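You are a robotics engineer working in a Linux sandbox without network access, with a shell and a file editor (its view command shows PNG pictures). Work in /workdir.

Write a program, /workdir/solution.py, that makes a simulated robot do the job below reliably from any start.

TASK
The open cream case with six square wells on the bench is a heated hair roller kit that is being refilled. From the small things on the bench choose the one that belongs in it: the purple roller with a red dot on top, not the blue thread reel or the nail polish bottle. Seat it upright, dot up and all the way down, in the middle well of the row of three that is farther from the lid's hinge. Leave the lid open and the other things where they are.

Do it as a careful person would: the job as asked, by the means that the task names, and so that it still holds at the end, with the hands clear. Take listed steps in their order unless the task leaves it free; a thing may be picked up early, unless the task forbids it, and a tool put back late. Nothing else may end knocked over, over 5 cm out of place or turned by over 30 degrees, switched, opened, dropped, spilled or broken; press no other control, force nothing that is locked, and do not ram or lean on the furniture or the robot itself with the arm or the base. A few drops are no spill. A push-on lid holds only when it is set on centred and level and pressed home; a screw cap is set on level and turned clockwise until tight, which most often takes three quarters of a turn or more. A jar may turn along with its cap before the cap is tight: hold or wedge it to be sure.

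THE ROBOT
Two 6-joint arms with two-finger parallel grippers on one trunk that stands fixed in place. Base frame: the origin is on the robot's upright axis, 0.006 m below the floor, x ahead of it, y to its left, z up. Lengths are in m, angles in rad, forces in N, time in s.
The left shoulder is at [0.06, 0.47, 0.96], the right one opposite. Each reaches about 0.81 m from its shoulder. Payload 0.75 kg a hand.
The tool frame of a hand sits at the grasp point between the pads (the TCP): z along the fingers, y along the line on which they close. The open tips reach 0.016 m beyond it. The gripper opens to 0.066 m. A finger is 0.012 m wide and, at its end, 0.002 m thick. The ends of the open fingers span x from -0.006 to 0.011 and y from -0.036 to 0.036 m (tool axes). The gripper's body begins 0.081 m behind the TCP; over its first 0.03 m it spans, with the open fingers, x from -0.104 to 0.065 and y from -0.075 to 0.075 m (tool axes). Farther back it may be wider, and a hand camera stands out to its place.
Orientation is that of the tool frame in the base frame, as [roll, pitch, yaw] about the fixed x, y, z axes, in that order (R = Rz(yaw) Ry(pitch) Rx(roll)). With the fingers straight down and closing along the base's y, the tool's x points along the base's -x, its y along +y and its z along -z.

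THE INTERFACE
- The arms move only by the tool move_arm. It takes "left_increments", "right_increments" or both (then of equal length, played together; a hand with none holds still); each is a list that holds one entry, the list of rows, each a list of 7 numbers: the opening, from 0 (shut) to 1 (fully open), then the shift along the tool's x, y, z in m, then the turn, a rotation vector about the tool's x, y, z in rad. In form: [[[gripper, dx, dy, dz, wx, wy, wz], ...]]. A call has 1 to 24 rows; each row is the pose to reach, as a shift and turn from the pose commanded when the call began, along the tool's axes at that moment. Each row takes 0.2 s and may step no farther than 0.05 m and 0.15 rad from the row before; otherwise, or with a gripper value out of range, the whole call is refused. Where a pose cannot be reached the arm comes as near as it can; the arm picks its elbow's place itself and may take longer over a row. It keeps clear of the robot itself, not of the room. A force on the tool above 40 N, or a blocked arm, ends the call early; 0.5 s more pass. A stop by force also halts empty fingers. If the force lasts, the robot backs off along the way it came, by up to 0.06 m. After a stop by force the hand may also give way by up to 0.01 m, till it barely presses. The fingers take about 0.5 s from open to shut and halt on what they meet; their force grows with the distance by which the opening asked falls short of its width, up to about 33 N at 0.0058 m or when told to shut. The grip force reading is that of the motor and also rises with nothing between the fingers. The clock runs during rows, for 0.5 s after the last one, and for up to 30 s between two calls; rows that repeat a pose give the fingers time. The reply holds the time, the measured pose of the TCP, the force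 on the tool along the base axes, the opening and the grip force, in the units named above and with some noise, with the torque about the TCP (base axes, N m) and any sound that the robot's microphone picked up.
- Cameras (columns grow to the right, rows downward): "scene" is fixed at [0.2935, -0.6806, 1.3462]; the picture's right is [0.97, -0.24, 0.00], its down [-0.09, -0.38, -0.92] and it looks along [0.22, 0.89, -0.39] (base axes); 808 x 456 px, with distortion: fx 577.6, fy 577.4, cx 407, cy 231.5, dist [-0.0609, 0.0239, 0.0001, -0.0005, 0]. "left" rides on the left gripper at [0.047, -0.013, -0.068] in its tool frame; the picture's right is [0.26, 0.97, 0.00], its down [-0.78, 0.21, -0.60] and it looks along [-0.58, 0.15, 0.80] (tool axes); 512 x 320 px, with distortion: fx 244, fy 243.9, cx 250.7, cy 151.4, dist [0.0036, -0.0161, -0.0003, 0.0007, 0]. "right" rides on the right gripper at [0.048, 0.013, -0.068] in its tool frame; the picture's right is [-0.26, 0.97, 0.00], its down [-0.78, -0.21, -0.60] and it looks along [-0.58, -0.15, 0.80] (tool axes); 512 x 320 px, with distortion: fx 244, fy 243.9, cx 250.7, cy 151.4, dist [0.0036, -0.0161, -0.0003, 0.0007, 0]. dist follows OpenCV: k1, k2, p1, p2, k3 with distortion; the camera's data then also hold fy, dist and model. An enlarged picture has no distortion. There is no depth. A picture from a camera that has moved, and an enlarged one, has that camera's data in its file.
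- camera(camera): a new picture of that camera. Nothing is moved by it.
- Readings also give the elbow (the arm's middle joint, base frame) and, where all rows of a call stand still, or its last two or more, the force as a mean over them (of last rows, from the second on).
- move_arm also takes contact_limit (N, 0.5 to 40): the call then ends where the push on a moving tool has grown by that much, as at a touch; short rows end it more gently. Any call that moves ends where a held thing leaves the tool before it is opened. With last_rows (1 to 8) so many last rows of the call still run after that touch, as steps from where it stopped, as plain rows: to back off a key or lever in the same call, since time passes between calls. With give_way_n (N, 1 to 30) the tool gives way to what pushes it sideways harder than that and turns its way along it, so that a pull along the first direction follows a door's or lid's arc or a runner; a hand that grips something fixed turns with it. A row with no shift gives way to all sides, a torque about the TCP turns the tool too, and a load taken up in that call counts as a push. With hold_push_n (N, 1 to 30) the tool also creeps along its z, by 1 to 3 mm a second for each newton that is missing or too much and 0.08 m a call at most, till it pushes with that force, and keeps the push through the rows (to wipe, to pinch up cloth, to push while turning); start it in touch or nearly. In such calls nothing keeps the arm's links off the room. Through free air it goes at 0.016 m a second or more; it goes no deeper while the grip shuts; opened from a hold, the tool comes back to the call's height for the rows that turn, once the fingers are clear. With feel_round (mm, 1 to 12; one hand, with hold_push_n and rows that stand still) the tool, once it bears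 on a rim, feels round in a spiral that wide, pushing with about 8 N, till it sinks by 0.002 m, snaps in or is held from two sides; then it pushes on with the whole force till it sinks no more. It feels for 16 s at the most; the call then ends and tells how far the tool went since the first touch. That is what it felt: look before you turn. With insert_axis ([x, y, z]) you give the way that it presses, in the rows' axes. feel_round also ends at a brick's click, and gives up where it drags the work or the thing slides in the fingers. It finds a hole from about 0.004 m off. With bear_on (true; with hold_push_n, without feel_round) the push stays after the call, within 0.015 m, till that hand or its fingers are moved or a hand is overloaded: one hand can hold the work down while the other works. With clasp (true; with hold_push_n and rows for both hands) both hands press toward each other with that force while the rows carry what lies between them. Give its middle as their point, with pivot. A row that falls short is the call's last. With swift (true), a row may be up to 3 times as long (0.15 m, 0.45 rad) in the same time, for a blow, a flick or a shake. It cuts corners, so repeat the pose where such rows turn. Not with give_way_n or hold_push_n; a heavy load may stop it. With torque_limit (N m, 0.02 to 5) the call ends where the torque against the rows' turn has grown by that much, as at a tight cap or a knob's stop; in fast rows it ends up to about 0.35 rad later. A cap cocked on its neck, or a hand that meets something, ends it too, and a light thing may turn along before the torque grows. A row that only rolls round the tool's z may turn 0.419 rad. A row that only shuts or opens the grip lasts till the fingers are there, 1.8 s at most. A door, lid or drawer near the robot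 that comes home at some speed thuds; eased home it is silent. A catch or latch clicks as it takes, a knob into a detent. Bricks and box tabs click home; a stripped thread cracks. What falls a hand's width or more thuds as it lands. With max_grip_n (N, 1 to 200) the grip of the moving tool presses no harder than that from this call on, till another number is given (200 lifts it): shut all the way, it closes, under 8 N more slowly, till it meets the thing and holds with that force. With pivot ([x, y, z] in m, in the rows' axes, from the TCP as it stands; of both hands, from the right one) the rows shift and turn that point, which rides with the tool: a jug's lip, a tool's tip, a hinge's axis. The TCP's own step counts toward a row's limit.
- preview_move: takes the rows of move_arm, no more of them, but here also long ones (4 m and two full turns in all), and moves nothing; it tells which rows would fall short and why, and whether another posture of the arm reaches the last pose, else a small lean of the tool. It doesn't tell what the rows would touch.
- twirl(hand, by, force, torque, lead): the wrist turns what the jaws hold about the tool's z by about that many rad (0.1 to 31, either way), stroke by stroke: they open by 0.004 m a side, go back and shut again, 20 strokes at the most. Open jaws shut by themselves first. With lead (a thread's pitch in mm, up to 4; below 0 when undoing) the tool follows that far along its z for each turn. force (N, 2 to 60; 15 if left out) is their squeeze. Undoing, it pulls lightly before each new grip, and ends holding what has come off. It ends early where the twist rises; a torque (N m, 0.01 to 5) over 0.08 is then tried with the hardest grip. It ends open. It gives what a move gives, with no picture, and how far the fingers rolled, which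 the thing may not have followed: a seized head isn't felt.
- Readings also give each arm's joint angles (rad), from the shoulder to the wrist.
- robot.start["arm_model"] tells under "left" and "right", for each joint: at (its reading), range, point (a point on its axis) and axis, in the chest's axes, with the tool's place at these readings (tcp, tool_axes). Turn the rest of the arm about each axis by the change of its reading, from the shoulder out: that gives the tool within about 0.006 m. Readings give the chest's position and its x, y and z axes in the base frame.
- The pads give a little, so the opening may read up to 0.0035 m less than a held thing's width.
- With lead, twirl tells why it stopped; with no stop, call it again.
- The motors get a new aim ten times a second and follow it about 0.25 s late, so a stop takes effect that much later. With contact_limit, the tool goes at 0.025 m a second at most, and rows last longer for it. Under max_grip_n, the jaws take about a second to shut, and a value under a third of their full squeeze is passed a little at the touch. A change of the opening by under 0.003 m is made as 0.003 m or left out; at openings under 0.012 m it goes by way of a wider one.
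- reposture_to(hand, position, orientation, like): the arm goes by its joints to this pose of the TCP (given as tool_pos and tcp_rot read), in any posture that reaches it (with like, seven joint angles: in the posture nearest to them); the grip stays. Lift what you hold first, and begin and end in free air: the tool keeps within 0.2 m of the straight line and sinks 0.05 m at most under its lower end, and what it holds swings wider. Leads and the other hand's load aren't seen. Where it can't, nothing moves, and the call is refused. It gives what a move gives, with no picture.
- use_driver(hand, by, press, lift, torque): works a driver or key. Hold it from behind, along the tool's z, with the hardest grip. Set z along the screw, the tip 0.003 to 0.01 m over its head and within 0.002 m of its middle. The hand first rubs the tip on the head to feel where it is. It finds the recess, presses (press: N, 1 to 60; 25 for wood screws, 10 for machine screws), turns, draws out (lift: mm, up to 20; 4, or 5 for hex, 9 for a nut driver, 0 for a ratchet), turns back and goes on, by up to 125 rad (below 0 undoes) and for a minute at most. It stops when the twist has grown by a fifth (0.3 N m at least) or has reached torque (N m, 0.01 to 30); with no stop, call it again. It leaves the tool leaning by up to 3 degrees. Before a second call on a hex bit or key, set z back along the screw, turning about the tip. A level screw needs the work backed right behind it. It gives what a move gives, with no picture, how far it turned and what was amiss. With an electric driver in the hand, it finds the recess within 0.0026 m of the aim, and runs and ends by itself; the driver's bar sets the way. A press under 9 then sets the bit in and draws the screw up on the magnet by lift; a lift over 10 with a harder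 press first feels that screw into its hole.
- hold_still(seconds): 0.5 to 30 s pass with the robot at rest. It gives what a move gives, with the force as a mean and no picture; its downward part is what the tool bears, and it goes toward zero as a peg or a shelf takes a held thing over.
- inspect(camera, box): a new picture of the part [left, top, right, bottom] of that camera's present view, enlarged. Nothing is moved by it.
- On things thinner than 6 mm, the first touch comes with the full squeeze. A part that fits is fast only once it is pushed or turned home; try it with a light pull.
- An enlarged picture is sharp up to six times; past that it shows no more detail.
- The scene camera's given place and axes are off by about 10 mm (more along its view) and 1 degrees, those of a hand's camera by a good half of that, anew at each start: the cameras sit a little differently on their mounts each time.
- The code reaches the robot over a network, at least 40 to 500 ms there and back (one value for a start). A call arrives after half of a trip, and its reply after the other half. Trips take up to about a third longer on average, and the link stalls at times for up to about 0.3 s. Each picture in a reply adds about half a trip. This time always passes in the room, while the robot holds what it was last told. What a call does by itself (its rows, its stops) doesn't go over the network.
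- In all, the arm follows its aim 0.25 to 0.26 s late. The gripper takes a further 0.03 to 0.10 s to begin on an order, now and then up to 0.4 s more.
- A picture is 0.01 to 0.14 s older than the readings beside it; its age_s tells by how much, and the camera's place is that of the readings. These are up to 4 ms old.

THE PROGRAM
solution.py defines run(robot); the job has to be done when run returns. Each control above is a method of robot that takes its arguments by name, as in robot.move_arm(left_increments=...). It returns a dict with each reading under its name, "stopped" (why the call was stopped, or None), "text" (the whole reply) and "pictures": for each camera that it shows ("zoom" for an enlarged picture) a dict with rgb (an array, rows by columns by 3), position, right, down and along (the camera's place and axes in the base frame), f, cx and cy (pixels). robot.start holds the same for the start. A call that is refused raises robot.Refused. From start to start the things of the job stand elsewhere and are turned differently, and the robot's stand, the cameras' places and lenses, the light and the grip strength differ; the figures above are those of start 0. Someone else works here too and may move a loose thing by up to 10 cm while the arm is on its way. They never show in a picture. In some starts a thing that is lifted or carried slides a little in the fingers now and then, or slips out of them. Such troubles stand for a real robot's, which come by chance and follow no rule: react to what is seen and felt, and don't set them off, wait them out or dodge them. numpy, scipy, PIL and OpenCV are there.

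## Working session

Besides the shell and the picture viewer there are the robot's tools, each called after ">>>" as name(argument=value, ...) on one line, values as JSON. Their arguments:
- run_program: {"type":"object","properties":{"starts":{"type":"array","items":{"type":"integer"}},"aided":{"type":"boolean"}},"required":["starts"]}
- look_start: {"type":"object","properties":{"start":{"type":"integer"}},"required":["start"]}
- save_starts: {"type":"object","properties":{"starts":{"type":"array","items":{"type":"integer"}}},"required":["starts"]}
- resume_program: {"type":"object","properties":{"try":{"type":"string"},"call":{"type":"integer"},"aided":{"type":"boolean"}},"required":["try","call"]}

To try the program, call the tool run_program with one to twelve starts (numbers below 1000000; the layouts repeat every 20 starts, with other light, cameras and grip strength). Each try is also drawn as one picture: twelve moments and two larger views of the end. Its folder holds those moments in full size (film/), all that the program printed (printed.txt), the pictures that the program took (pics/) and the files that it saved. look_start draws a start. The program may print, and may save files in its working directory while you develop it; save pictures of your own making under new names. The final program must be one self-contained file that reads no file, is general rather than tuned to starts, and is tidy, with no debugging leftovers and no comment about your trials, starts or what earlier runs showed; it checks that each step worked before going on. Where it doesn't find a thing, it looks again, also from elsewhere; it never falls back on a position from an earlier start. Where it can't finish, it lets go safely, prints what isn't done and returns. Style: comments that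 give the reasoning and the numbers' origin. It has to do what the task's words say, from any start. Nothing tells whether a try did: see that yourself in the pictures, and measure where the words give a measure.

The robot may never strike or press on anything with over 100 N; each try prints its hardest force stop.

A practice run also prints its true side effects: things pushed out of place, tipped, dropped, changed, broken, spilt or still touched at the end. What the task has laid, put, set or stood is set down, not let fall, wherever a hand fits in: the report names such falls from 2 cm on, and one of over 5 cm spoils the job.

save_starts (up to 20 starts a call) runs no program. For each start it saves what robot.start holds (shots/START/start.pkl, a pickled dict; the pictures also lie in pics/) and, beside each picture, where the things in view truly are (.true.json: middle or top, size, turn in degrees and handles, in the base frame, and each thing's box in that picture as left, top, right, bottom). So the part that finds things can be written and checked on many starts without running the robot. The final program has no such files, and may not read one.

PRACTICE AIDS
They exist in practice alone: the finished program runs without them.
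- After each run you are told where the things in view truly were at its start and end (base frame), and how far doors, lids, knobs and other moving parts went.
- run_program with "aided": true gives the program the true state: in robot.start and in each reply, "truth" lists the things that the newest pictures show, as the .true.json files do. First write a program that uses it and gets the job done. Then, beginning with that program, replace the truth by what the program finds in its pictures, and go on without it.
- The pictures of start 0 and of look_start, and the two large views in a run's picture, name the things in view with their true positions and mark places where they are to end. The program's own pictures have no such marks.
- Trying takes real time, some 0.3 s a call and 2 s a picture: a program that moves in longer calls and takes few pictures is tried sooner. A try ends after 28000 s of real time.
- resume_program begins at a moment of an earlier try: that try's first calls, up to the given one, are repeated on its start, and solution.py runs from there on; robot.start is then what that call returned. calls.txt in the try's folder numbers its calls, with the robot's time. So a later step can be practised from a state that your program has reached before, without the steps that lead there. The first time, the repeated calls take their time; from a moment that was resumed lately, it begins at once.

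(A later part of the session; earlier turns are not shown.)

```bash
cd /workdir && cat src/e_job.py
```

```text
# ---------------------------------------------------------------- the job

def level_pose(x, y, z, yaw):
    return Pose(np.array([x, y, z]), turn(yaw * UP))


@dataclass
class Sighting:
    """The case as one hand saw it."""
    arm: Arm
    joints: np.ndarray  # as read
    case: Pose          # in the tool frame

    @classmethod
    def now(cls, arm, fit):
        return cls(arm, arm.joints - arm.offsets, arm.mount.pose.inverse() @ fit.pose)

    def placed(self):
        """The case in the base frame, levelled."""
        case = self.arm.tool_at(self.joints + self.arm.offsets) @ self.case
        return level_pose(*case.pos, bearing(case.rot[:, 0]))

    def agrees_with(self, other):
        """Two sightings may differ by what a hand's misread direction, 6 degrees or more, does to each."""
        distance, angle = self.placed().gap(other.placed())
        return distance < 0.06 and angle < 15 * DEG


def calibrate(arms, sightings):
    """Correct the arms' joint readings so that all sightings show one level case; returns its pose.

    Each term is divided by its likely size. The hands are degrees off but the fingertips only
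    millimetres, which leaves the joints near the shoulder less play than those of the wrist.
    """
    def unpack(unknowns):
        return guess @ level_pose(*unknowns[:4]), dict(zip(arms, unknowns[4:].reshape(-1, 6)))

    def misfit(unknowns):
        case, offsets = unpack(unknowns)
        terms = [(offsets[arm] - arm.offsets) / DEG / [1, 1, 1.5, 3, 2, 3] for arm in arms]
        for seen in sightings:
            tool = seen.arm.tool_at(seen.joints + offsets[seen.arm])
            miss = case.inverse() @ tool @ seen.case
            terms += [miss.pos / 0.0025, rotvec_of(miss.rot) / (0.7 * DEG),
                      (tool.pos - seen.arm.tool_at(seen.joints).pos) / 0.006]
        return np.hstack(terms)

    guess = sightings[-1].placed()
    case, offsets = unpack(least_squares(misfit, np.zeros(4 + 6 * len(arms))).x)
    for arm in arms:
        arm.calibrate(offsets[arm])
    return case


def settled(roller, sense, bench):
    """A roller as seen, with its dot's side known. On the bench it stands or lies; any other lean is misread."""
    middle, axis = roller(Roller.MIDDLE), sense * roller.z
    if abs(axis[2]) > np.cos(13 * DEG):
        axis = np.sign(axis[2]) * UP
    elif abs(axis[2]) < np.sin(20 * DEG) and middle[2] < bench + 2 * ROLLER_RADIUS:
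        axis, middle[2] = unit(axis * [1, 1, 0]), bench + ROLLER_RADIUS
    return Roller.placed(middle, axis)


def is_seated(roller):
    """For a roller in the case frame. It has 7 mm of play; on a divider it would be 14 mm up or lean by 19 degrees."""
    off = roller.pos - WELL
    return np.abs(off[:2]).max() < 0.012 and abs(off[2]) < 0.006 and stands(roller)


class Job:
    GOOD_CASE = 0.64    # a right fit has 0.7 to 0.9 of its outline on edges, a wrong one under 0.6
    SHARP = 0.36        # vagueness of a close look from above, which is good to 10 mm

    def __init__(self, robot):
        self.robot = robot
        self.arms = [Arm(robot, side) for side in ("left", "right")]
        self.arm = self.arms[0]     # the one at work
        self.seater = None          # the one nearer to the case
        self.layout = None
        self.roller_place = None    # where the roller was last seen or left
        self.vagueness = dict.fromkeys(Layout.SHAPES, 0.8)      # see note_others
        self.sightings = []         # of the case where it stands now
        self.readied = set()        # the arms that have looked at it there
        self.setbacks = 0

    # ---- looking

    def nearest_arm(self, place):
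        return min(self.arms, key=lambda arm: np.linalg.norm(place - arm.shoulder))

    def withdraw(self, arm):
        pose = easy_pose(arm, self.layout.case.pos, 0.3, self.layout.bench + 0.22)
        if arm.pose.gap(pose)[0] > 0.03:
            arm.move(pose)

    def view(self, arm, target, distance, swing=0.0):
        """Bring a hand's camera to a target, with the other arm out of the way; None if it cannot get there."""
        pose = viewing_pose(arm, self.layout, target, distance, swing)
        if pose is None:
            return None
        self.withdraw(self.arms[arm is self.arms[0]])
        self.arm = arm
        arm.asked_opening = FULL_OPENING
        arm.move(pose)
        return arm.look()

    def note_others(self, view):
        """Keep the places of the reel and the bottle, which the hands must stay clear of."""
        for name, (place, whole) in spot_things(view, self.layout.case).items():
            sight = place - view.pose.pos
            vagueness = sight @ sight / -sight[2]     # how far a misread direction moves the place, per rad
            if name != "roller" and whole and vagueness < max(self.vagueness[name], self.SHARP):
                self.layout.others[name], self.vagueness[name] = place, vagueness

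    def first_glimpses(self):
        """Pictures to look for the case in: from where the hands are, then turning each arm across the front."""
        for arm in self.arms:
            yield arm, arm.look()
        for side, arm in product((0.0, 0.5, -0.5), self.arms):
            arm.move(easy_pose(arm, np.array([0.5, side, 0.0]), 0.33, arm.shoulder[2] + 0.125))
            yield arm, arm.look()

    def calibrate(self, view):
        """Take in the sightings so far, and what else the working hand's picture shows."""
        self.layout.case = calibrate(self.arms, self.sightings)
        view.pose = self.arm.camera
        self.note_others(view)

    def survey_case(self):
        """Find the case, and by two views of it that agree, how the seating arm is misread."""
        for arm, view in self.first_glimpses():
            fit = search_case(view)
            if fit.share < 0.5:
                continue
            seen = Sighting.now(arm, fit)
            seater = self.nearest_arm(seen.placed().pos)
            self.sightings = [seen] if arm is seater and fit.share > self.GOOD_CASE else []
            for distance, swing in ((0.19, 0), (0.27, 20), (0.19, -20)):
                self.layout = Layout(seen.placed(), self.layout.others if self.layout else {})
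                view = self.view(seater, self.layout.case.pos, distance, swing * DEG)
                if view is None:
                    continue
                fit = search_case(view)
                if fit.share < 0.5:
                    break
                if fit.share > self.GOOD_CASE:
                    seen = Sighting.now(seater, fit)
                    self.sightings = [*filter(seen.agrees_with, self.sightings), seen]
                if len(self.sightings) > 1:
                    self.seater, self.readied = seater, {seater}
                    self.calibrate(view)
                    return
        raise CaseLost("the case was not found")

    def ready(self, arm):
        """Before the second arm works, match its readings to the first one's by a look at the case."""
        for swing in () if arm in self.readied else (0, -20):
            view = self.view(arm, self.layout.case.pos, 0.19, swing * DEG)
            fit = view and fit_case(view, view.pose.inverse() @ self.layout.case, (0.02, 5 * DEG))
            if fit and fit.share > 0.6:     # from the side, fewer edges show
                self.sightings.append(Sighting.now(arm, fit))
                self.calibrate(view)
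                break
        self.readied.add(arm)
        return arm

    def places_to_look(self, name):
        """Where a small thing may be: where the scene camera shows it, then all over the bench near the case."""
        if name == "roller" and self.roller_place is not None:
            yield self.roller_place
        for hands_away in (False, True):
            for arm in self.arms if hands_away else ():
                self.withdraw(arm)
            seen = spot_things(View(self.robot.camera(camera="scene")["pictures"]["scene"]), self.layout.case)
            if name in seen:
                yield seen[name][0]
        inward = -np.sign(self.layout.case.inverse()(self.seater.shoulder)[1])
        for x, y in ((-0.16, 0.18), (-0.02, 0.2), (-0.16, 0.0), (-0.1, 0.35), (0.08, 0.3), (-0.2, -0.15), (0, 0)):
            yield self.layout.case((x, inward * y, -CASE_HEIGHT))

    def locate_others(self):
        for name in Layout.SHAPES:
            for place in islice(self.places_to_look(name), 4 if self.vagueness[name] > self.SHARP else 0):
                view = self.view(self.ready(self.nearest_arm(place)), place + 0.03 * UP, 0.16)
                if view:
                    self.note_others(view)
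                if self.vagueness[name] < self.SHARP:
                    break

    def see_roller(self, arm, place):
        """The roller's pose from a close look near a place, or None if it is not there."""
        for swing in (0, 0, 35, -35, 60):
            view = self.view(self.ready(arm), place + 0.03 * UP, 0.16, swing * DEG)
            seen = spot_things(view, self.layout.case) if view else {}
            if "roller" not in seen:
                return None
            aimed_at, place = place, seen["roller"][0]
            fit = search_roller(view, place + 0.027 * UP)
            sense = dot_sense(view, fit.pose) if fit else 0
            if sense:
                view.hide(fit.pose, Roller.SOLIDS)
                self.note_others(view)
                if np.linalg.norm(place - aimed_at) < 0.08:
                    roller = settled(view.pose @ fit.pose, sense, self.layout.bench)
                    self.roller_place = roller(Roller.MIDDLE) - Roller.MIDDLE
                    return roller
        return None

    def locate_roller(self):
        """The roller's pose, as the hand then at work sees it."""
        for place in self.places_to_look("roller"):
            # Up to 0.7 m the seating arm can take the roller itself.
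            near = np.linalg.norm((place - self.seater.shoulder)[:2]) < 0.7
            roller = self.see_roller(self.seater if near else self.nearest_arm(place), place)
            if roller:
                return roller
        raise Trouble("the roller was not found")

    def seated(self):
        """Whether a picture from above shows the roller, dot up, at the bottom of its well."""
        if self.roller_place is None or np.linalg.norm((self.roller_place - self.layout.case(WELL))[:2]) > 0.035:
            return False
        verdict = False
        for swing in (0, 20, -20):
            view = self.view(self.seater, self.layout.case.pos, 0.19, swing * DEG)
            if view is None:
                continue
            case = view.pose.inverse() @ self.layout.case
            roller = fit_roller(view, case @ upright(WELL), (0.02, 15 * DEG), 0.018)
            sense = dot_sense(view, roller.pose)
            view.hide(roller.pose, Roller.SOLIDS)
            case = fit_case(view, case, (0.008, 2 * DEG))
            if roller.share > 0.55 and case.share > self.GOOD_CASE:
                verdict = sense >= 0 and is_seated(case.pose.inverse() @ roller.pose)
                if verdict and sense:
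                    break
        return verdict

    # ---- handling

    def held_roller(self, view, hold):
        """The roller in the tool frame, looked at anew, since it may slide in the fingers."""
        if not self.arm.holds():
            raise Trouble("the roller is not in the fingers")
        mount = self.arm.mount.pose
        down = -UP @ self.arm.pose.rot
        fit = max((fit_roller(view, mount @ hold.shifted(slide * down), (0.01, 3 * DEG), 0.009)
                   for slide in (0.0, 0.012, 0.024, 0.036)), key=Fit.merit)
        return mount.inverse() @ fit.pose if fit.share > 0.4 else hold

    def pick(self, take, roller):
        """Take the roller, correcting by pictures on the way in; returns its pose in the tool frame."""
        arm, goal = self.arm, take.pose
        arm.asked_opening = take.opening
        arm.move(backed_off(goal, CLEAR), backed_off(goal, APPROACH))
        # A large shift means that the roller was moved. If it recurs, the hand is misread in this posture.
        leeway = min(0.02 + 0.012 * self.setbacks, 0.045)
        for look in range(6):
            view = arm.look()
            fit = fit_roller(view, view.pose.inverse() @ roller, (0.02, 3 * DEG), 0.024)
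            shift = (view.pose @ fit.pose)(Roller.MIDDLE) - roller(Roller.MIDDLE)
            least_share = 0.25 if look else 0.4     # from close by, a neighbour may hide half of it
            if fit.share < least_share or fit.seen < 0.25 or np.linalg.norm(shift) > leeway:
                raise Trouble("the roller is no longer where it was")
            goal, roller = goal.shifted(shift), view.pose @ fit.pose
            distance = arm.pose.gap(goal)[0]
            if distance < 0.002 + 0.001 * look:
                arm.grip(0.0)
                return self.held_roller(arm.look(), goal.inverse() @ roller)
            room = take.opening / 2 - ROLLER_RADIUS
            if look < 2 and distance > 0.03 and abs(goal.inverse()(arm.pose.pos)[1]) > room:
                arm.move(backed_off(goal, APPROACH), step=0.012)
            else:
                arm.move(*([backed_off(goal, 0.7 * APPROACH)] if distance > 0.03 else []), goal, step=0.012)
        raise Trouble("the fingers did not get round the roller")

    def carry(self, hold, end, least_lift):
        """Carry the roller to above the tool pose `end`; returns how it is held then."""
        arm = self.arm
        if stands(arm.pose @ hold):
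            points = np.vstack([hand_points(arm.side, 2 * ROLLER_RADIUS), *map(hold, Roller.SOLIDS)])
            route = carry_route(self.layout, points, arm.pose, end, least_lift)
        else:   # a wide turn needs room, and goes by the unrolled wrist to stay within its range
            between = easy_pose(arm, end.pos, 0.52, self.layout.bench + 0.15)
            route = [backed_off(arm.pose, CLEAR), between, backed_off(end, CLEAR), end.shifted(least_lift * UP)]
        arm.move(route[0])
        lifted = self.held_roller(arm.look(), hold)
        slide = Roller.lowest(arm.pose @ hold) - Roller.lowest(arm.pose @ lifted)
        arm.move(*(pose.shifted(max(slide, 0) * UP) for pose in (route if slide > 0.005 else route[1:])))
        return self.held_roller(arm.look(), lifted)

    def release(self, opening):
        self.arm.grip(opening)
        self.arm.move(backed_off(self.arm.pose, APPROACH), backed_off(self.arm.pose, CLEAR), step=0.015)

    def touch_down(self, pose):
        """From a pose with the roller just about down, go on till it sinks no more.

        The soft arm presses with about 0.4 N for each millimetre that it falls short.
        """
        arm = self.arm
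        arm.move(pose, step=0.008)
        for _ in range(7):
            height = arm.pose.pos[2]
            arm.move(Pose(np.r_[pose.pos[:2], height - 0.005], pose.rot), step=0.008)
            if height - arm.pose.pos[2] < 0.002:
                return
        raise Trouble("the roller did not come to rest")

    def set_down(self, hold, put, surface):
        self.touch_down(put.shifted((surface - Roller.lowest(put @ hold)) * UP))
        self.roller_place = (self.arm.pose @ hold)(Roller.MIDDLE) - Roller.MIDDLE

    def seat(self, hold):
        """Steer the roller's foot to above the well, into it, and onto its floor, by roller and case in one picture."""
        def foot(slack=(0.005, 1.5 * DEG), least_share=0.5):
            """Where the foot is seen, counted from the middle of the well's floor."""
            nonlocal hold, case
            view = arm.look()
            hold = self.held_roller(view, hold)
            view.hide(arm.mount.pose @ hold, Roller.SOLIDS)
            fit = fit_case(view, view.pose.inverse() @ case, slack)
            if fit.share > least_share:     # low, because the hand's shadow dulls the edges
                case = view.pose @ fit.pose
            return case.inverse()((arm.pose @ hold).pos) - WELL

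        def pose_for(place):
            return Pose(case(WELL + place) - rot @ hold.pos, rot)

        arm, case = self.arm, self.layout.case
        foot((0.01, 3 * DEG), 0.5 if self.setbacks > 1 else 0.58)
        if case is self.layout.case:
            raise CaseLost("the well is not where it was")
        # The roller has 6.5 mm of play. If it comes down on a divider even so, it is tried a little to each side.
        for aim in np.vstack([np.zeros((2, 3)), circle(0.006, 0, 4)]):
            rot = turn_onto((arm.pose @ hold).z, case.z) @ arm.pose.rot
            for look in range(5):
                above = pose_for(aim + (WELL_DEPTH + 0.009) * UP)
                rise = above.pos[2] - arm.pose.pos[2]
                arm.move(*([arm.pose.shifted(rise * UP)] if rise > 0.005 else []), above, step=0.008)
                if np.abs(foot() - aim)[:2].max() < 0.002 + 0.0005 * look:
                    break
            arm.move(pose_for(aim + 0.004 * UP), step=0.008)
            if foot()[2] < WELL_DEPTH - 0.003:
                self.touch_down(pose_for(aim))
                if foot()[2] < 0.005:
                    self.roller_place = self.layout.case(WELL)
                    return
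        raise Trouble("the roller did not go down into the well")

    def choose_transfer(self, patience):
        """Find the roller and plan its next trip, which the hand that makes it must have seen itself."""
        roller = self.locate_roller()
        for may_switch in (True, False):
            spots = free_spots(self.seater, self.layout, roller(Roller.MIDDLE))
            plans = [plan_transfer(arm, self.seater, self.layout, roller, spots)
                     for arm in (self.arms if may_switch else [self.arm])]
            plan = min(filter(None, plans), key=lambda plan: plan.cost - patience * plan.seats, default=None)
            if plan is None:
                raise Trouble("no hand can get at the roller")
            if plan.arm is self.arm:
                return plan, roller
            roller = self.see_roller(plan.arm, self.roller_place)
            if roller is None:
                raise Trouble("the roller is no longer where it was")

    def transfer(self, plan, roller):
        try:
            hold = self.pick(plan.take, roller)
        except Trouble as trouble:
            blocked = isinstance(trouble, Blocked)
            (self.layout.blocked_grasps if blocked else self.layout.failed_grasps).append(plan.take.pose)
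            raise
        self.layout.failed_grasps.clear()
        taken_at = self.arm.pose
        # The roller's foot gives the bench's height best, unless it stood on something.
        surface = Roller.lowest(taken_at @ hold)
        try:
            if plan.seats:
                hold = self.carry(hold, plan.put.pose, WELL_DEPTH + 0.02)
                self.seat(hold)
            else:
                hold = self.carry(hold, plan.put.pose, 0.02)
                self.set_down(hold, plan.put.pose, min(surface, self.layout.bench + 0.003))
        except Trouble:
            self.roller_place = np.r_[self.arm.pose.pos[:2], self.layout.bench]
            if self.arm.holds():
                self.set_down(self.carry(hold, taken_at, 0.02), taken_at, surface)
            raise
        self.release(plan.put.opening)

    def stand_back(self):
        """After trouble: free the working hand and raise it above the things on the bench."""
        arm = self.arm
        if arm.holds():
            arm.grip(0.056)
        if self.layout and arm.pose.pos[2] < self.layout.bench + 0.14:
            arm.move(backed_off(arm.pose, 0.08), step=0.015)

    def do(self):
        """Work until the roller is seen seated; returns None then, or else the last trouble."""
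        trouble, trips, bumps = CaseLost("the case was not found"), 0, 0
        while trips + self.setbacks < 16 and bumps < 4:
            try:
                if trouble:
                    self.stand_back()
                if isinstance(trouble, CaseLost) or self.seater is None:
                    self.survey_case()
                    self.locate_others()
                trouble = None
                if self.seated():
                    self.withdraw(self.seater)
                    return None
                self.transfer(*self.choose_transfer(4 * trips))
                trips += 1
            except (Trouble, self.robot.Refused) as error:
                print(f"Starting over: {error}.")
                trouble = error
                self.setbacks += 1
                bumps += isinstance(error, Blocked)
        return trouble or "the roller did not end in its well"


def run(robot):
    job = Job(robot)
    trouble = job.do()
    if trouble:
        with suppress(Trouble, robot.Refused):
            job.stand_back()
        print(f"Not done: the roller is not seated in its well ({trouble}).")
    else:
        print("The roller is seated in the front middle well.")
```

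```bash
cd /workdir && cat dev/trace.py dev/big.sh dev/drop.py; sh dev/big.sh runs/015*/trace.txt; ls runs | tail -5
```

```text
# ---- development tracing (not part of the final program)
import pickle as _pk, time as _tm, traceback as _tb
_LOG=[]; _TXT=[]; _JOB=[]
np.set_printoptions(linewidth=200,suppress=True,precision=1)
def _say(*a): _TXT.append(' '.join(' '.join(map(str,a)).split()))
def _wrap(owner,name,after):
    f=owner[name] if isinstance(owner,dict) else getattr(owner,name)
    def g(*a,**k):
        _D.append(name)
        try: r=f(*a,**k)
        except Trouble as e: _say('!',name,e); raise
        finally: _D.pop()
        after(r,*a,**k); return r
    if isinstance(owner,dict): owner[name]=g
    else: setattr(owner,name,g)
_D=[]
def _P(p): return (p.pos,p.rot)
def _vo(v,arm,pic):
    _LOG.append(dict(tag='/'.join(_D),cam=arm.side,pic=pic,pose=_P(v.pose),mount=_P(arm.mount.pose),opening=arm.opening,fits=[])); v.n=len(_LOG)-1
def _ft(kind):
    def h(f,v,*a):
        if _D and (_D[-1].startswith('search') or _D[-1]=='held_roller'): _LAST.append(f); return
        if f is None: _say('#%d'%v.n,kind,'None'); return
        _LOG[v.n]['fits'].append((kind,_P(f.pose),f.share)); w=v.pose@f.pose; x=''
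        if kind=='case' and _LOG[v.n]['fits'][0][0]=='roller': r=f.pose.inverse()@Pose(*_LOG[v.n]['fits'][0][1]); x='OFF %s %s'%((r.pos-WELL)*1000,r.z[:2]/DEG)
        _say('#%d'%v.n,_D[-1:],kind,'%.2f %.2f'%(f.share,f.seen),w.pos*1000,w.z[:2]/DEG,x)
    return h
def _mv(r,arm,*g,**k): _say(' move',arm.side[0],(g[-1].pos*1000).astype(int),'t%d'%(angle_between(-UP,g[-1].z)/DEG),'s%d'%(arm.stretch(g[-1])*1000),'err',(arm.pose.pos-g[-1].pos)*1000)
_wrap(Arm,'view_of',_vo); _wrap(Arm,'move',_mv)
_wrap(Arm,'calibrate',lambda r,a,p:_say('CAL',a.side,a.offsets/DEG,'mount %.2f'%a.mount.share))
_wrap(Arm,'grip',lambda r,a,o:_say('GRIP',a.side,o,a.opening))
for _n in('search_case','fit_case','search_roller','fit_roller'): _wrap(globals(),_n,_ft(_n.split('_')[1]))
_wrap(globals(),'spot_things',lambda r,v,c:_say('#%s'%getattr(v,'n','scene'),'spot',*['%s%s%s'%(n,(p[:2]*1000).astype(int),'' if w else '?') for n,(p,w) in r.items()]))
for _n in('pick','seat','set_down','carry','seated','see_roller','survey_case','ready'): _wrap(Job,_n,lambda *a,**k:None)
_wrap(Job,'choose_transfer',lambda r,j,*a:_say('PLAN',r[0].arm.side,'seats' if r[0].seats else 'bench','%.1f+%.1f'%(r[0].take.cost,r[0].put.cost),'t%d'%(angle_between(-UP,r[0].take.pose.z)/DEG),r[0].take.opening,(r[0].put.pose.pos*1000).astype(int),{n:(p[:2]*1000).astype(int).tolist() for n,p in j.layout.others.items()}))
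_LAST=[]
def _hr(r,j,v,h): _ft('roller')(max(_LAST[-4:],key=Fit.merit),v)
_wrap(Job,'held_roller',_hr)
_run=run
def run(robot):
    try: _run(robot)
    finally:
        _pk.dump(_LOG,open('log.pkl','wb')); open('trace.txt','w').write('\n'.join(_TXT)+'\n')
awk '/move/{n=split($0,a,"err"); gsub(/[\[\]]/,"",a[2]); split(a[2],e," "); if (e[1]^2+e[2]^2+e[3]^2>150) print FILENAME,$0}' "$@"

# ---- dev harness: lets the roller go on purpose, to practise recovery
_carry=Job.carry; _DONE=[]
def _drop(self,hold,end,least_lift):
    arm=self.arm
    if _DONE: return _carry(self,hold,end,least_lift)
    rng=np.random.default_rng(int(abs(arm.pose.pos[0])*1e6)%1000)
    if least_lift<.025 and rng.uniform()<.3: return _carry(self,hold,end,least_lift)
    _DONE.append(1)
    pts=np.vstack([hand_points(arm.side,.042),*map(hold,Roller.SOLIDS)]); rt=carry_route(self.layout,pts,arm.pose,end,least_lift)
    k=rng.integers(1,len(rt)); arm.move(*rt[:k+1])
    if Roller.lowest(arm.pose@hold)<self.layout.bench+.045:
        for _ in range(200):
            a=rng.uniform(0,7); g=Pose(arm.pose.pos,turn(np.r_[np.cos(a),np.sin(a),0]*42*DEG)@arm.pose.rot)
            if arm.stretch(g)<.58 and self.layout.clearance(g(pts))>.012: arm.move(g); break
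    arm.grip(.066); arm.robot.hold_still(seconds=1)
    raise Trouble('dropped on purpose at %d/%d'%(k,len(rt)))
Job.carry=_drop
runs/015_start110/trace.txt move r [412 -16 988] t25 s532 err [ -1.9 -0.5 -13.7]
014_start130
014_start137
015_start110
015_start126
015_start137
```

>>> run_program(starts=[140,141,142,143,144,145,146,147,148,149])

```text
start 140: the program ran to its end; ended at 99 s after 62 calls; force stops 0; side effects: none; picture: runs/016_start140/film.png
truly, at the start (base frame, m): hair roller middle [0.549, -0.137, 0.888], turned -27.0 degrees; roller set front middle well top [0.598, 0.079, 0.9], turned -94.0 degrees; thread reel middle [0.462, -0.023, 0.876], turned 176.0 degrees; lid middle [0.455, -0.133, 0.906], turned 176.0 degrees; roller set switch middle [0.553, 0.021, 0.881], turned to -0.0 degrees (shut 0.0, open 16.0); nail polish bottle middle [0.455, -0.133, 0.873], turned 176.0 degrees; heated roller set middle [0.629, 0.077, 0.885], turned -94.0 degrees; polishing brush middle [0.663, 0.29, 0.981], turned to 0.0 degrees (shut 0.0, open 360.0)
truly, at the end (base frame, m): hair roller middle [0.599, 0.078, 0.932], turned -3.0 degrees; roller set front middle well top [0.598, 0.079, 0.9], turned -94.0 degrees; lid middle [0.455, -0.133, 0.906], turned 176.0 degrees; nail polish bottle middle [0.455, -0.133, 0.873], turned 176.0 degrees; thread reel middle [0.462, -0.023, 0.876], turned 176.0 degrees; polishing brush middle [0.663, 0.29, 0.981], turned to 0.0 degrees (shut 0.0, open 360.0); shoe duster middle [0.573, -0.277, 0.859], its own corners [[0.707, -0.211, 0.86], [0.45, -0.203, 0.859], [0.441, -0.335, 0.859], [0.698, -0.343, 0.861]], 100% lying open; shoe polisher middle [0.667, 0.36, 0.972], turned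 -94.0 degrees; roller set switch middle [0.553, 0.021, 0.881], turned to -0.0 degrees (shut 0.0, open 16.0); heated roller set middle [0.629, 0.077, 0.885], turned -94.0 degrees
truly, parts that move: roller set switch turns from 0 (shut) to 16 (open) degrees: -0 at the start, -0 to -0 on the way, -0 at the end; polishing brush turns from 0 (shut) to 360 (open) degrees: 0 at the start, 0 to 0 on the way, 0 at the end; heated roller set lid turns from 0 (shut) to 100 (open) degrees: 88.6 at the start, 88.6 to 88.6 on the way, 88.6 at the end; locker three door turns from 0 (shut) to 88 (open) degrees: 0 at the start, 0 to 0 on the way, 0 at the end; shoe polisher switch turns from 0 (shut) to 16 (open) degrees: -0 at the start, -0 to -0 on the way, -0 at the end
The roller is seated in the front middle well.

start 141: the program ran to its end; ended at 131 s after 69 calls; force stops 0; side effects: none; picture: runs/016_start141/film.png
truly, at the start (base frame, m): hair roller middle [0.458, -0.091, 0.886], turned 73.0 degrees; roller set front middle well top [0.527, 0.12, 0.898], turned -89.0 degrees; lid middle [0.403, -0.104, 0.905], turned -178.0 degrees; nail polish bottle middle [0.403, -0.104, 0.871], turned -178.0 degrees; thread reel middle [0.4, 0.006, 0.874], turned -178.0 degrees; roller set switch middle [0.486, 0.059, 0.88], turned to -0.0 degrees (shut 0.0, open 16.0); heated roller set middle [0.557, 0.121, 0.883], turned -89.0 degrees; shoe duster middle [0.534, -0.237, 0.857], its own corners [[0.661, -0.159, 0.859], [0.405, -0.174, 0.857], [0.408, -0.306, 0.858], [0.665, -0.291, 0.859]], 100% lying open; polishing brush middle [0.571, 0.336, 0.979], turned to 0.0 degrees (shut 0.0, open 360.0); heated roller set lid middle [0.68, 0.124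, 0.984], turned to 92.7 degrees (shut 0.0, open 100.0); shoe polisher switch middle [0.491, 0.459, 0.954], turned to -0.0 degrees (shut 0.0, open 16.0)
truly, at the end (base frame, m): hair roller middle [0.528, 0.117, 0.93], turned 128.0 degrees; roller set front middle well top [0.527, 0.12, 0.898], turned -89.0 degrees; lid middle [0.403, -0.104, 0.905], turned -178.0 degrees; shoe polisher switch middle [0.491, 0.459, 0.954], turned to -0.0 degrees (shut 0.0, open 16.0); polishing brush middle [0.571, 0.336, 0.979], turned to 0.0 degrees (shut 0.0, open 360.0); nail polish bottle middle [0.403, -0.104, 0.871], turned -178.0 degrees; shoe polisher middle [0.57, 0.406, 0.971], turned -88.0 degrees; thread reel middle [0.4, 0.006, 0.874], turned -178.0 degrees; shoe duster middle [0.534, -0.237, 0.857], its own corners [[0.661, -0.159, 0.859], [0.405, -0.174, 0.857], [0.408, -0.306, 0.858], [0.665, -0.291, 0.859]], 100% lying open; roller set switch middle [0.486, 0.059, 0.88], turned to -0.0 degrees (shut 0.0, open 16.0); heated roller set middle [0.557, 0.121, 0.883], turned -89.0 degrees; heated roller set lid middle [0.68, 0.124, 0.984], turned to 92.7 degrees (shut 0.0, open 100.0)
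truly, parts that move: roller set switch turns from 0 (shut) to 16 (open) degrees: -0 at the start, -0 to -0 on the way, -0 at the end; polishing brush turns from 0 (shut) to 360 (open) degrees: 0 at the start, 0 to 0 on the way, 0 at the end; heated roller set lid turns from 0 (shut) to 100 (open) degrees: 92.7 at the start, 92.7 to 92.7 on the way, 92.7 at the end; shoe polisher switch turns from 0 (shut) to 16 (open) degrees: -0 at the start, -0 to -0 on the way, -0 at the end; locker three door turns from 0 (shut) to 88 (open) degrees: 0 at the start, 0 to 0 on the way, 0 at the end; valet bench left top drawer slides from 0 (shut) to 320 (open) mm: 0 at the start, 0 to 0 on the way, 0 at the end
The roller is seated in the front middle well.

start 142: the program ran to its end; ended at 94 s after 59 calls; force stops 0; side effects: none; picture: runs/016_start142/film.png
truly, at the start (base frame, m): hair roller middle [0.615, -0.139, 0.873], turned 8.0 degrees; roller set front middle well top [0.505, 0.104, 0.885], turned -91.0 degrees; thread reel middle [0.373, -0.003, 0.861], turned 179.0 degrees; roller set switch middle [0.461, 0.045, 0.867], turned to -0.0 degrees (shut 0.0, open 16.0); lid middle [0.37, -0.113, 0.891], turned 179.0 degrees; nail polish bottle middle [0.37, -0.113, 0.858], turned 179.0 degrees; heated roller set middle [0.535, 0.104, 0.87], turned -91.0 degrees; polishing brush middle [0.56, 0.318, 0.966], turned to 0.0 degrees (shut 0.0, open 360.0); heated roller set lid middle [0.654, 0.101, 0.974], turned to 89.5 degrees (shut 0.0, open 100.0); locker three door middle [0.553, 0.087, 1.424], turned to 0.0 degrees (shut 0.0, open 88.0); shoe polisher switch middle [0.486, 0.445, 0.941], turned to -0.0 degrees (shut 0.0, open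 16.0)
truly, at the end (base frame, m): hair roller middle [0.507, 0.102, 0.917], turned 6.0 degrees; roller set front middle well top [0.505, 0.104, 0.885], turned -91.0 degrees; lid middle [0.37, -0.113, 0.891], turned 179.0 degrees; nail polish bottle middle [0.37, -0.113, 0.858], turned 179.0 degrees; polishing brush middle [0.56, 0.318, 0.966], turned to 0.0 degrees (shut 0.0, open 360.0); shoe duster middle [0.495, -0.252, 0.844], its own corners [[0.625, -0.181, 0.846], [0.368, -0.183, 0.844], [0.365, -0.315, 0.844], [0.622, -0.313, 0.846]], 100% lying open; thread reel middle [0.373, -0.003, 0.861], turned 179.0 degrees; shoe polisher middle [0.562, 0.388, 0.957], turned -91.0 degrees; roller set switch middle [0.461, 0.045, 0.867], turned to -0.0 degrees (shut 0.0, open 16.0); heated roller set middle [0.535, 0.104, 0.87], turned -91.0 degrees; heated roller set lid middle [0.654, 0.101, 0.974], turned to 89.5 degrees (shut 0.0, open 100.0); valet bench left top drawer middle [0.474, 0.487, 0.698], slid to 0.0 (shut 0.0, open 0.32)
truly, parts that move: roller set switch turns from 0 (shut) to 16 (open) degrees: -0 at the start, -0 to -0 on the way, -0 at the end; polishing brush turns from 0 (shut) to 360 (open) degrees: 0 at the start, 0 to 0 on the way, 0 at the end; heated roller set lid turns from 0 (shut) to 100 (open) degrees: 89.5 at the start, 89.5 to 89.5 on the way, 89.5 at the end; locker three door turns from 0 (shut) to 88 (open) degrees: 0 at the start, 0 to 0 on the way, 0 at the end; shoe polisher switch turns from 0 (shut) to 16 (open) degrees: -0 at the start, -0 to -0 on the way, -0 at the end; valet bench left top drawer slides from 0 (shut) to 320 (open) mm: 0 at the start, 0 to 0 on the way, 0 at the end
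The roller is seated in the front middle well.

start 143: the program ran to its end; ended at 79 s after 45 calls; force stops 0; side effects: none; picture: runs/016_start143/film.png
truly, at the start (base frame, m): hair roller middle [0.518, 0.008, 0.889], turned -43.0 degrees; roller set front middle well top [0.572, 0.156, 0.901], turned -84.0 degrees; lid middle [0.466, -0.076, 0.908], turned -174.0 degrees; nail polish bottle middle [0.466, -0.076, 0.874], turned -174.0 degrees; thread reel middle [0.455, 0.033, 0.877], turned -174.0 degrees; roller set switch middle [0.537, 0.092, 0.883], turned to -0.0 degrees (shut 0.0, open 16.0); polishing brush middle [0.601, 0.375, 0.982], turned to 0.0 degrees (shut 0.0, open 360.0); heated roller set middle [0.603, 0.159, 0.886], turned -84.0 degrees; shoe duster middle [0.607, -0.199, 0.86], its own corners [[0.727, -0.112, 0.862], [0.473, -0.146, 0.86], [0.486, -0.278, 0.861], [0.741, -0.243, 0.862]], 100% lying open; locker three door middle [0.622, 0.145, 1.441], turned to 0.0 degrees (shut 0.0, open 88.0)
truly, at the end (base frame, m): hair roller middle [0.573, 0.155, 0.933], turned -62.0 degrees; roller set front middle well top [0.572, 0.156, 0.901], turned -84.0 degrees; polishing brush middle [0.601, 0.375, 0.982], turned to 0.0 degrees (shut 0.0, open 360.0); lid middle [0.466, -0.076, 0.908], turned -174.0 degrees; nail polish bottle middle [0.466, -0.076, 0.874], turned -174.0 degrees; shoe polisher middle [0.594, 0.445, 0.974], turned -84.0 degrees; roller set switch middle [0.537, 0.092, 0.883], turned to -0.0 degrees (shut 0.0, open 16.0); thread reel middle [0.455, 0.033, 0.877], turned -174.0 degrees; heated roller set middle [0.603, 0.159, 0.886], turned -84.0 degrees; shoe duster middle [0.607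, -0.199, 0.86], its own corners [[0.727, -0.112, 0.862], [0.473, -0.146, 0.86], [0.486, -0.278, 0.861], [0.741, -0.243, 0.862]], 100% lying open; heated roller set lid middle [0.727, 0.172, 0.986], turned to 94.3 degrees (shut 0.0, open 100.0)
truly, parts that move: roller set switch turns from 0 (shut) to 16 (open) degrees: -0 at the start, -0 to -0 on the way, -0 at the end; polishing brush turns from 0 (shut) to 360 (open) degrees: 0 at the start, 0 to 0 on the way, 0 at the end; locker three door turns from 0 (shut) to 88 (open) degrees: 0 at the start, 0 to 0 on the way, 0 at the end; heated roller set lid turns from 0 (shut) to 100 (open) degrees: 94.2 at the start, 94.2 to 94.3 on the way, 94.3 at the end; valet bench left top drawer slides from 0 (shut) to 320 (open) mm: 0 at the start, 0 to 0 on the way, 0 at the end
Starting over: the roller is no longer where it was.
The roller is seated in the front middle well.

start 144: the program ran to its end; ended at 96 s after 61 calls; force stops 0; side effects: none; picture: runs/016_start144/film.png
truly, at the start (base frame, m): hair roller middle [0.595, -0.127, 0.884], turned -43.0 degrees; roller set front middle well top [0.572, 0.095, 0.896], turned -90.0 degrees; thread reel middle [0.442, -0.015, 0.872], turned -180.0 degrees; roller set switch middle [0.53, 0.035, 0.878], turned to -0.0 degrees (shut 0.0, open 16.0); lid middle [0.443, -0.125, 0.903], turned -180.0 degrees; nail polish bottle middle [0.443, -0.125, 0.869], turned -180.0 degrees; heated roller set middle [0.602, 0.095, 0.881], turned -90.0 degrees; polishing brush middle [0.622, 0.31, 0.977], turned to 0.0 degrees (shut 0.0, open 360.0); shoe polisher switch middle [0.544, 0.435, 0.952], turned to -0.0 degrees (shut 0.0, open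 16.0)
truly, at the end (base frame, m): hair roller middle [0.572, 0.093, 0.928], turned -7.0 degrees; roller set front middle well top [0.572, 0.095, 0.896], turned -90.0 degrees; lid middle [0.443, -0.125, 0.903], turned -180.0 degrees; nail polish bottle middle [0.443, -0.125, 0.869], turned -180.0 degrees; shoe polisher switch middle [0.544, 0.435, 0.952], turned to -0.0 degrees (shut 0.0, open 16.0); polishing brush middle [0.622, 0.31, 0.977], turned to 0.0 degrees (shut 0.0, open 360.0); thread reel middle [0.442, -0.015, 0.872], turned -180.0 degrees; shoe duster middle [0.57, -0.262, 0.855], its own corners [[0.699, -0.187, 0.857], [0.442, -0.196, 0.855], [0.443, -0.328, 0.856], [0.699, -0.319, 0.857]], 100% lying open; shoe polisher middle [0.621, 0.38, 0.969], turned -90.0 degrees; roller set switch middle [0.53, 0.035, 0.878], turned to -0.0 degrees (shut 0.0, open 16.0); heated roller set middle [0.602, 0.095, 0.881], turned -90.0 degrees
truly, parts that move: roller set switch turns from 0 (shut) to 16 (open) degrees: -0 at the start, -0 to -0 on the way, -0 at the end; polishing brush turns from 0 (shut) to 360 (open) degrees: 0 at the start, 0 to 0 on the way, 0 at the end; shoe polisher switch turns from 0 (shut) to 16 (open) degrees: -0 at the start, -0 to -0 on the way, -0 at the end; heated roller set lid turns from 0 (shut) to 100 (open) degrees: 91.4 at the start, 91.4 to 91.4 on the way, 91.4 at the end; locker three door turns from 0 (shut) to 88 (open) degrees: 0 at the start, 0 to 0 on the way, 0 at the end
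The roller is seated in the front middle well.

start 145: the program ran to its end; ended at 90 s after 62 calls; force stops 0; side effects: none; picture: runs/016_start145/film.png
truly, at the start (base frame, m): hair roller middle [0.639, -0.029, 0.883], turned 26.0 degrees; roller set front middle well top [0.548, 0.131, 0.895], turned -84.0 degrees; lid middle [0.443, -0.101, 0.901], turned -174.0 degrees; nail polish bottle middle [0.443, -0.101, 0.868], turned -174.0 degrees; thread reel middle [0.431, 0.008, 0.871], turned -174.0 degrees; roller set switch middle [0.513, 0.067, 0.877], turned to -0.0 degrees (shut 0.0, open 16.0); polishing brush middle [0.576, 0.35, 0.976], turned to 0.0 degrees (shut 0.0, open 360.0); heated roller set middle [0.579, 0.134, 0.88], turned -84.0 degrees; shoe duster middle [0.584, -0.224, 0.854], its own corners [[0.704, -0.137, 0.856], [0.45, -0.172, 0.854], [0.463, -0.303, 0.854], [0.718, -0.268, 0.856]], 100% lying open; shoe polisher middle [0.569, 0.42, 0.968], turned -84.0 degrees; heated roller set lid middle [0.708, 0.148, 0.976], turned to 98.0 degrees (shut 0.0, open 100.0)
truly, at the end (base frame, m): hair roller middle [0.549, 0.131, 0.927], turned 15.0 degrees; roller set front middle well top [0.548, 0.131, 0.895], turned -84.0 degrees; polishing brush middle [0.576, 0.35, 0.976], turned to 0.0 degrees (shut 0.0, open 360.0); lid middle [0.443, -0.101, 0.901], turned -174.0 degrees; nail polish bottle middle [0.443, -0.101, 0.868], turned -174.0 degrees; shoe polisher middle [0.569, 0.42, 0.968], turned -84.0 degrees; roller set switch middle [0.513, 0.067, 0.877], turned to -0.0 degrees (shut 0.0, open 16.0); thread reel middle [0.431, 0.008, 0.871], turned -174.0 degrees; heated roller set middle [0.579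, 0.134, 0.88], turned -84.0 degrees; shoe duster middle [0.584, -0.224, 0.854], its own corners [[0.704, -0.137, 0.856], [0.45, -0.172, 0.854], [0.463, -0.303, 0.854], [0.718, -0.268, 0.856]], 100% lying open; heated roller set lid middle [0.708, 0.148, 0.976], turned to 98.1 degrees (shut 0.0, open 100.0)
truly, parts that move: roller set switch turns from 0 (shut) to 16 (open) degrees: -0 at the start, -0 to -0 on the way, -0 at the end; polishing brush turns from 0 (shut) to 360 (open) degrees: 0 at the start, 0 to 0 on the way, 0 at the end; heated roller set lid turns from 0 (shut) to 100 (open) degrees: 98 at the start, 98 to 98.1 on the way, 98.1 at the end; valet bench left top drawer slides from 0 (shut) to 320 (open) mm: 0 at the start, 0 to 0 on the way, 0 at the end; shoe polisher switch turns from 0 (shut) to 16 (open) degrees: -0 at the start, -0 to -0 on the way, -0 at the end
The roller is seated in the front middle well.

start 146: the program ran to its end; ended at 88 s after 53 calls; force stops 0; side effects: none; picture: runs/016_start146/film.png
truly, at the start (base frame, m): hair roller middle [0.449, 0.021, 0.882], turned 90.0 degrees; roller set front middle well top [0.558, 0.202, 0.894], turned -85.0 degrees; thread reel middle [0.44, 0.08, 0.87], turned -175.0 degrees; roller set switch middle [0.522, 0.138, 0.876], turned to -0.0 degrees (shut 0.0, open 16.0); heated roller set middle [0.589, 0.205, 0.879], turned -85.0 degrees; polishing brush middle [0.588, 0.421, 0.975], turned to 0.0 degrees (shut 0.0, open 360.0); lid middle [0.45, -0.029, 0.901], turned -175.0 degrees; nail polish bottle middle [0.45, -0.029, 0.867], turned -175.0 degrees; heated roller set lid middle [0.706, 0.216, 0.983], turned to 89.0 degrees (shut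 0.0, open 100.0); shoe polisher switch middle [0.499, 0.538, 0.95], turned to -0.0 degrees (shut 0.0, open 16.0); shoe polisher middle [0.581, 0.491, 0.967], turned -85.0 degrees; locker three door middle [0.608, 0.191, 1.434], turned to 0.0 degrees (shut 0.0, open 88.0); heated roller set cord middle [0.729, 0.148, 0.86]
truly, at the end (base frame, m): hair roller middle [0.559, 0.201, 0.926], turned 132.0 degrees; roller set front middle well top [0.558, 0.202, 0.894], turned -85.0 degrees; polishing brush middle [0.588, 0.421, 0.975], turned to 0.0 degrees (shut 0.0, open 360.0); shoe polisher switch middle [0.499, 0.538, 0.95], turned to -0.0 degrees (shut 0.0, open 16.0); lid middle [0.45, -0.029, 0.901], turned -175.0 degrees; roller set switch middle [0.522, 0.138, 0.876], turned to -0.0 degrees (shut 0.0, open 16.0); thread reel middle [0.44, 0.08, 0.87], turned -175.0 degrees; shoe polisher middle [0.581, 0.491, 0.967], turned -85.0 degrees; heated roller set middle [0.589, 0.205, 0.879], turned -85.0 degrees; nail polish bottle middle [0.45, -0.029, 0.867], turned -175.0 degrees; heated roller set lid middle [0.706, 0.216, 0.983], turned to 89.0 degrees (shut 0.0, open 100.0); shoe duster middle [0.59, -0.153, 0.853], its own corners [[0.712, -0.067, 0.855], [0.457, -0.099, 0.853], [0.469, -0.231, 0.854], [0.724, -0.198, 0.855]], 100% lying open
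truly, parts that move: roller set switch turns from 0 (shut) to 16 (open) degrees: -0 at the start, -0 to -0 on the way, -0 at the end; polishing brush turns from 0 (shut) to 360 (open) degrees: 0 at the start, 0 to 0 on the way, 0 at the end; heated roller set lid turns from 0 (shut) to 100 (open) degrees: 89 at the start, 89 to 89 on the way, 89 at the end; shoe polisher switch turns from 0 (shut) to 16 (open) degrees: -0 at the start, -0 to -0 on the way, -0 at the end; locker three door turns from 0 (shut) to 88 (open) degrees: 0 at the start, 0 to 0 on the way, 0 at the end
The roller is seated in the front middle well.

start 147: the program ran to its end; ended at 69 s after 44 calls; force stops 0; side effects: none; picture: runs/016_start147/film.png
truly, at the start (base frame, m): hair roller middle [0.476, -0.051, 0.874], turned -110.0 degrees; roller set front middle well top [0.526, 0.119, 0.886], turned -91.0 degrees; lid middle [0.394, -0.1, 0.893], turned 179.0 degrees; nail polish bottle middle [0.394, -0.1, 0.859], turned 179.0 degrees; thread reel middle [0.395, 0.01, 0.862], turned 179.0 degrees; roller set switch middle [0.483, 0.059, 0.868], turned to -0.0 degrees (shut 0.0, open 16.0); heated roller set middle [0.556, 0.118, 0.871], turned -91.0 degrees; shoe duster middle [0.52, -0.238, 0.845], its own corners [[0.65, -0.165, 0.847], [0.393, -0.17, 0.845], [0.392, -0.303, 0.846], [0.649, -0.297, 0.847]], 100% lying open; polishing brush middle [0.578, 0.333, 0.967], turned to 0.0 degrees (shut 0.0, open 360.0); heated roller set lid middle [0.68, 0.117, 0.972], turned to 93.4 degrees (shut 0.0, open 100.0)
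truly, at the end (base frame, m): hair roller middle [0.528, 0.117, 0.918], turned -82.0 degrees; roller set front middle well top [0.526, 0.119, 0.886], turned -91.0 degrees; lid middle [0.394, -0.1, 0.893], turned 179.0 degrees; shoe polisher switch middle [0.502, 0.459, 0.942], turned to -0.0 degrees (shut 0.0, open 16.0); nail polish bottle middle [0.394, -0.1, 0.859], turned 179.0 degrees; polishing brush middle [0.578, 0.333, 0.967], turned to 0.0 degrees (shut 0.0, open 360.0); shoe duster middle [0.52, -0.238, 0.845], its own corners [[0.65, -0.165, 0.847], [0.393, -0.17, 0.845], [0.392, -0.303, 0.846], [0.649, -0.297, 0.847]], 100% lying open; shoe polisher middle [0.579, 0.403, 0.959], turned -91.0 degrees; thread reel middle [0.395, 0.01, 0.862], turned 179.0 degrees; roller set switch middle [0.483, 0.059, 0.868], turned to -0.0 degrees (shut 0.0, open 16.0); heated roller set middle [0.556, 0.118, 0.871], turned -91.0 degrees; heated roller set lid middle [0.68, 0.117, 0.972], turned to 93.5 degrees (shut 0.0, open 100.0)
truly, parts that move: roller set switch turns from 0 (shut) to 16 (open) degrees: -0 at the start, -0 to -0 on the way, -0 at the end; polishing brush turns from 0 (shut) to 360 (open) degrees: 0 at the start, 0 to 0 on the way, 0 at the end; heated roller set lid turns from 0 (shut) to 100 (open) degrees: 93.4 at the start, 93.4 to 93.5 on the way, 93.5 at the end; locker three door turns from 0 (shut) to 88 (open) degrees: 0 at the start, 0 to 0 on the way, 0 at the end; locker two door turns from 0 (shut) to 88 (open) degrees: 0 at the start, 0 to 0 on the way, 0 at the end; shoe polisher switch turns from 0 (shut) to 16 (open) degrees: -0 at the start, -0 to -0 on the way, -0 at the end
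The roller is seated in the front middle well.

start 148: the program ran to its end; ended at 106 s after 66 calls; force stops 0; side effects: none; picture: runs/016_start148/film.png
truly, at the start (base frame, m): hair roller middle [0.59, -0.112, 0.875], turned 164.0 degrees; roller set front middle well top [0.542, 0.124, 0.887], turned -85.0 degrees; thread reel middle [0.422, 0.004, 0.863], turned -175.0 degrees; roller set switch middle [0.505, 0.061, 0.869], turned to -0.0 degrees (shut 0.0, open 16.0); heated roller set middle [0.572, 0.127, 0.872], turned -85.0 degrees; polishing brush middle [0.573, 0.343, 0.968], turned to 0.0 degrees (shut 0.0, open 360.0); shoe polisher switch middle [0.485, 0.461, 0.943], turned to -0.0 degrees (shut 0.0, open 16.0)
truly, at the end (base frame, m): hair roller middle [0.543, 0.123, 0.919], turned 174.0 degrees; roller set front middle well top [0.542, 0.124, 0.887], turned -85.0 degrees; lid middle [0.432, -0.106, 0.893], turned -175.0 degrees; polishing brush middle [0.573, 0.343, 0.968], turned to 0.0 degrees (shut 0.0, open 360.0); nail polish bottle middle [0.432, -0.106, 0.86], turned -175.0 degrees; shoe polisher middle [0.567, 0.413, 0.96], turned -85.0 degrees; thread reel middle [0.422, 0.004, 0.863], turned -175.0 degrees; roller set switch middle [0.505, 0.061, 0.869], turned to -0.0 degrees (shut 0.0, open 16.0); heated roller set middle [0.572, 0.127, 0.872], turned -85.0 degrees; shoe duster middle [0.57, -0.231, 0.846], its own corners [[0.692, -0.146, 0.848], [0.437, -0.176, 0.846], [0.448, -0.308, 0.846], [0.704, -0.277, 0.848]], 100% lying open; heated roller set lid middle [0.703, 0.138, 0.966], turned to 100.0 degrees (shut 0.0, open 100.0)
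truly, parts that move: roller set switch turns from 0 (shut) to 16 (open) degrees: -0 at the start, -0 to -0 on the way, -0 at the end; polishing brush turns from 0 (shut) to 360 (open) degrees: 0 at the start, 0 to 0 on the way, 0 at the end; shoe polisher switch turns from 0 (shut) to 16 (open) degrees: -0 at the start, -0 to -0 on the way, -0 at the end; heated roller set lid turns from 0 (shut) to 100 (open) degrees: 100 at the start, 100 to 100 on the way, 100 at the end; locker three door turns from 0 (shut) to 88 (open) degrees: 0 at the start, 0 to 0 on the way, 0 at the end
The roller is seated in the front middle well.

start 149: the program ran to its end; ended at 68 s after 42 calls; force stops 0; side effects: none; picture: runs/016_start149/film.png
truly, at the start (base frame, m): hair roller middle [0.545, -0.046, 0.887], turned -159.0 degrees; roller set front middle well top [0.543, 0.116, 0.899], turned -90.0 degrees; lid middle [0.414, -0.104, 0.905], turned 180.0 degrees; nail polish bottle middle [0.414, -0.104, 0.872], turned 180.0 degrees; thread reel middle [0.414, 0.006, 0.875], turned 180.0 degrees; roller set switch middle [0.501, 0.056, 0.881], turned to -0.0 degrees (shut 0.0, open 16.0); heated roller set middle [0.574, 0.116, 0.884], turned -90.0 degrees; polishing brush middle [0.594, 0.331, 0.98], turned to 0.0 degrees (shut 0.0, open 360.0); shoe duster middle [0.541, -0.241, 0.858], its own corners [[0.67, -0.167, 0.86], [0.413, -0.174, 0.858], [0.413, -0.307, 0.858], [0.67, -0.298, 0.86]], 100% lying open; heated roller set lid middle [0.703, 0.116, 0.98], turned to 97.6 degrees (shut 0.0, open 100.0); shoe polisher middle [0.594, 0.401, 0.971], turned -90.0 degrees
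truly, at the end (base frame, m): hair roller middle [0.543, 0.115, 0.931], turned -145.0 degrees; roller set front middle well top [0.543, 0.116, 0.899], turned -90.0 degrees; lid middle [0.414, -0.104, 0.905], turned 180.0 degrees; shoe polisher switch middle [0.517, 0.456, 0.955], turned to -0.0 degrees (shut 0.0, open 16.0); nail polish bottle middle [0.414, -0.104, 0.872], turned 180.0 degrees; polishing brush middle [0.594, 0.331, 0.98], turned to 0.0 degrees (shut 0.0, open 360.0); shoe polisher middle [0.594, 0.401, 0.971], turned -90.0 degrees; thread reel middle [0.414, 0.006, 0.875], turned 180.0 degrees; shoe duster middle [0.541, -0.241, 0.858], its own corners [[0.67, -0.167, 0.86], [0.413, -0.174, 0.858], [0.413, -0.307, 0.858], [0.67, -0.298, 0.86]], 100% lying open; roller set switch middle [0.501, 0.056, 0.881], turned to -0.0 degrees (shut 0.0, open 16.0); heated roller set middle [0.574, 0.116, 0.884], turned -90.0 degrees; heated roller set lid middle [0.703, 0.116, 0.98], turned to 97.7 degrees (shut 0.0, open 100.0)
truly, parts that move: roller set switch turns from 0 (shut) to 16 (open) degrees: -0 at the start, -0 to -0 on the way, -0 at the end; polishing brush turns from 0 (shut) to 360 (open) degrees: 0 at the start, 0 to 0 on the way, 0 at the end; heated roller set lid turns from 0 (shut) to 100 (open) degrees: 97.6 at the start, 97.6 to 97.7 on the way, 97.7 at the end; locker three door turns from 0 (shut) to 88 (open) degrees: 0 at the start, 0 to 0 on the way, 0 at the end; shoe polisher switch turns from 0 (shut) to 16 (open) degrees: -0 at the start, -0 to -0 on the way, -0 at the end
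The roller is seated in the front middle well.
```

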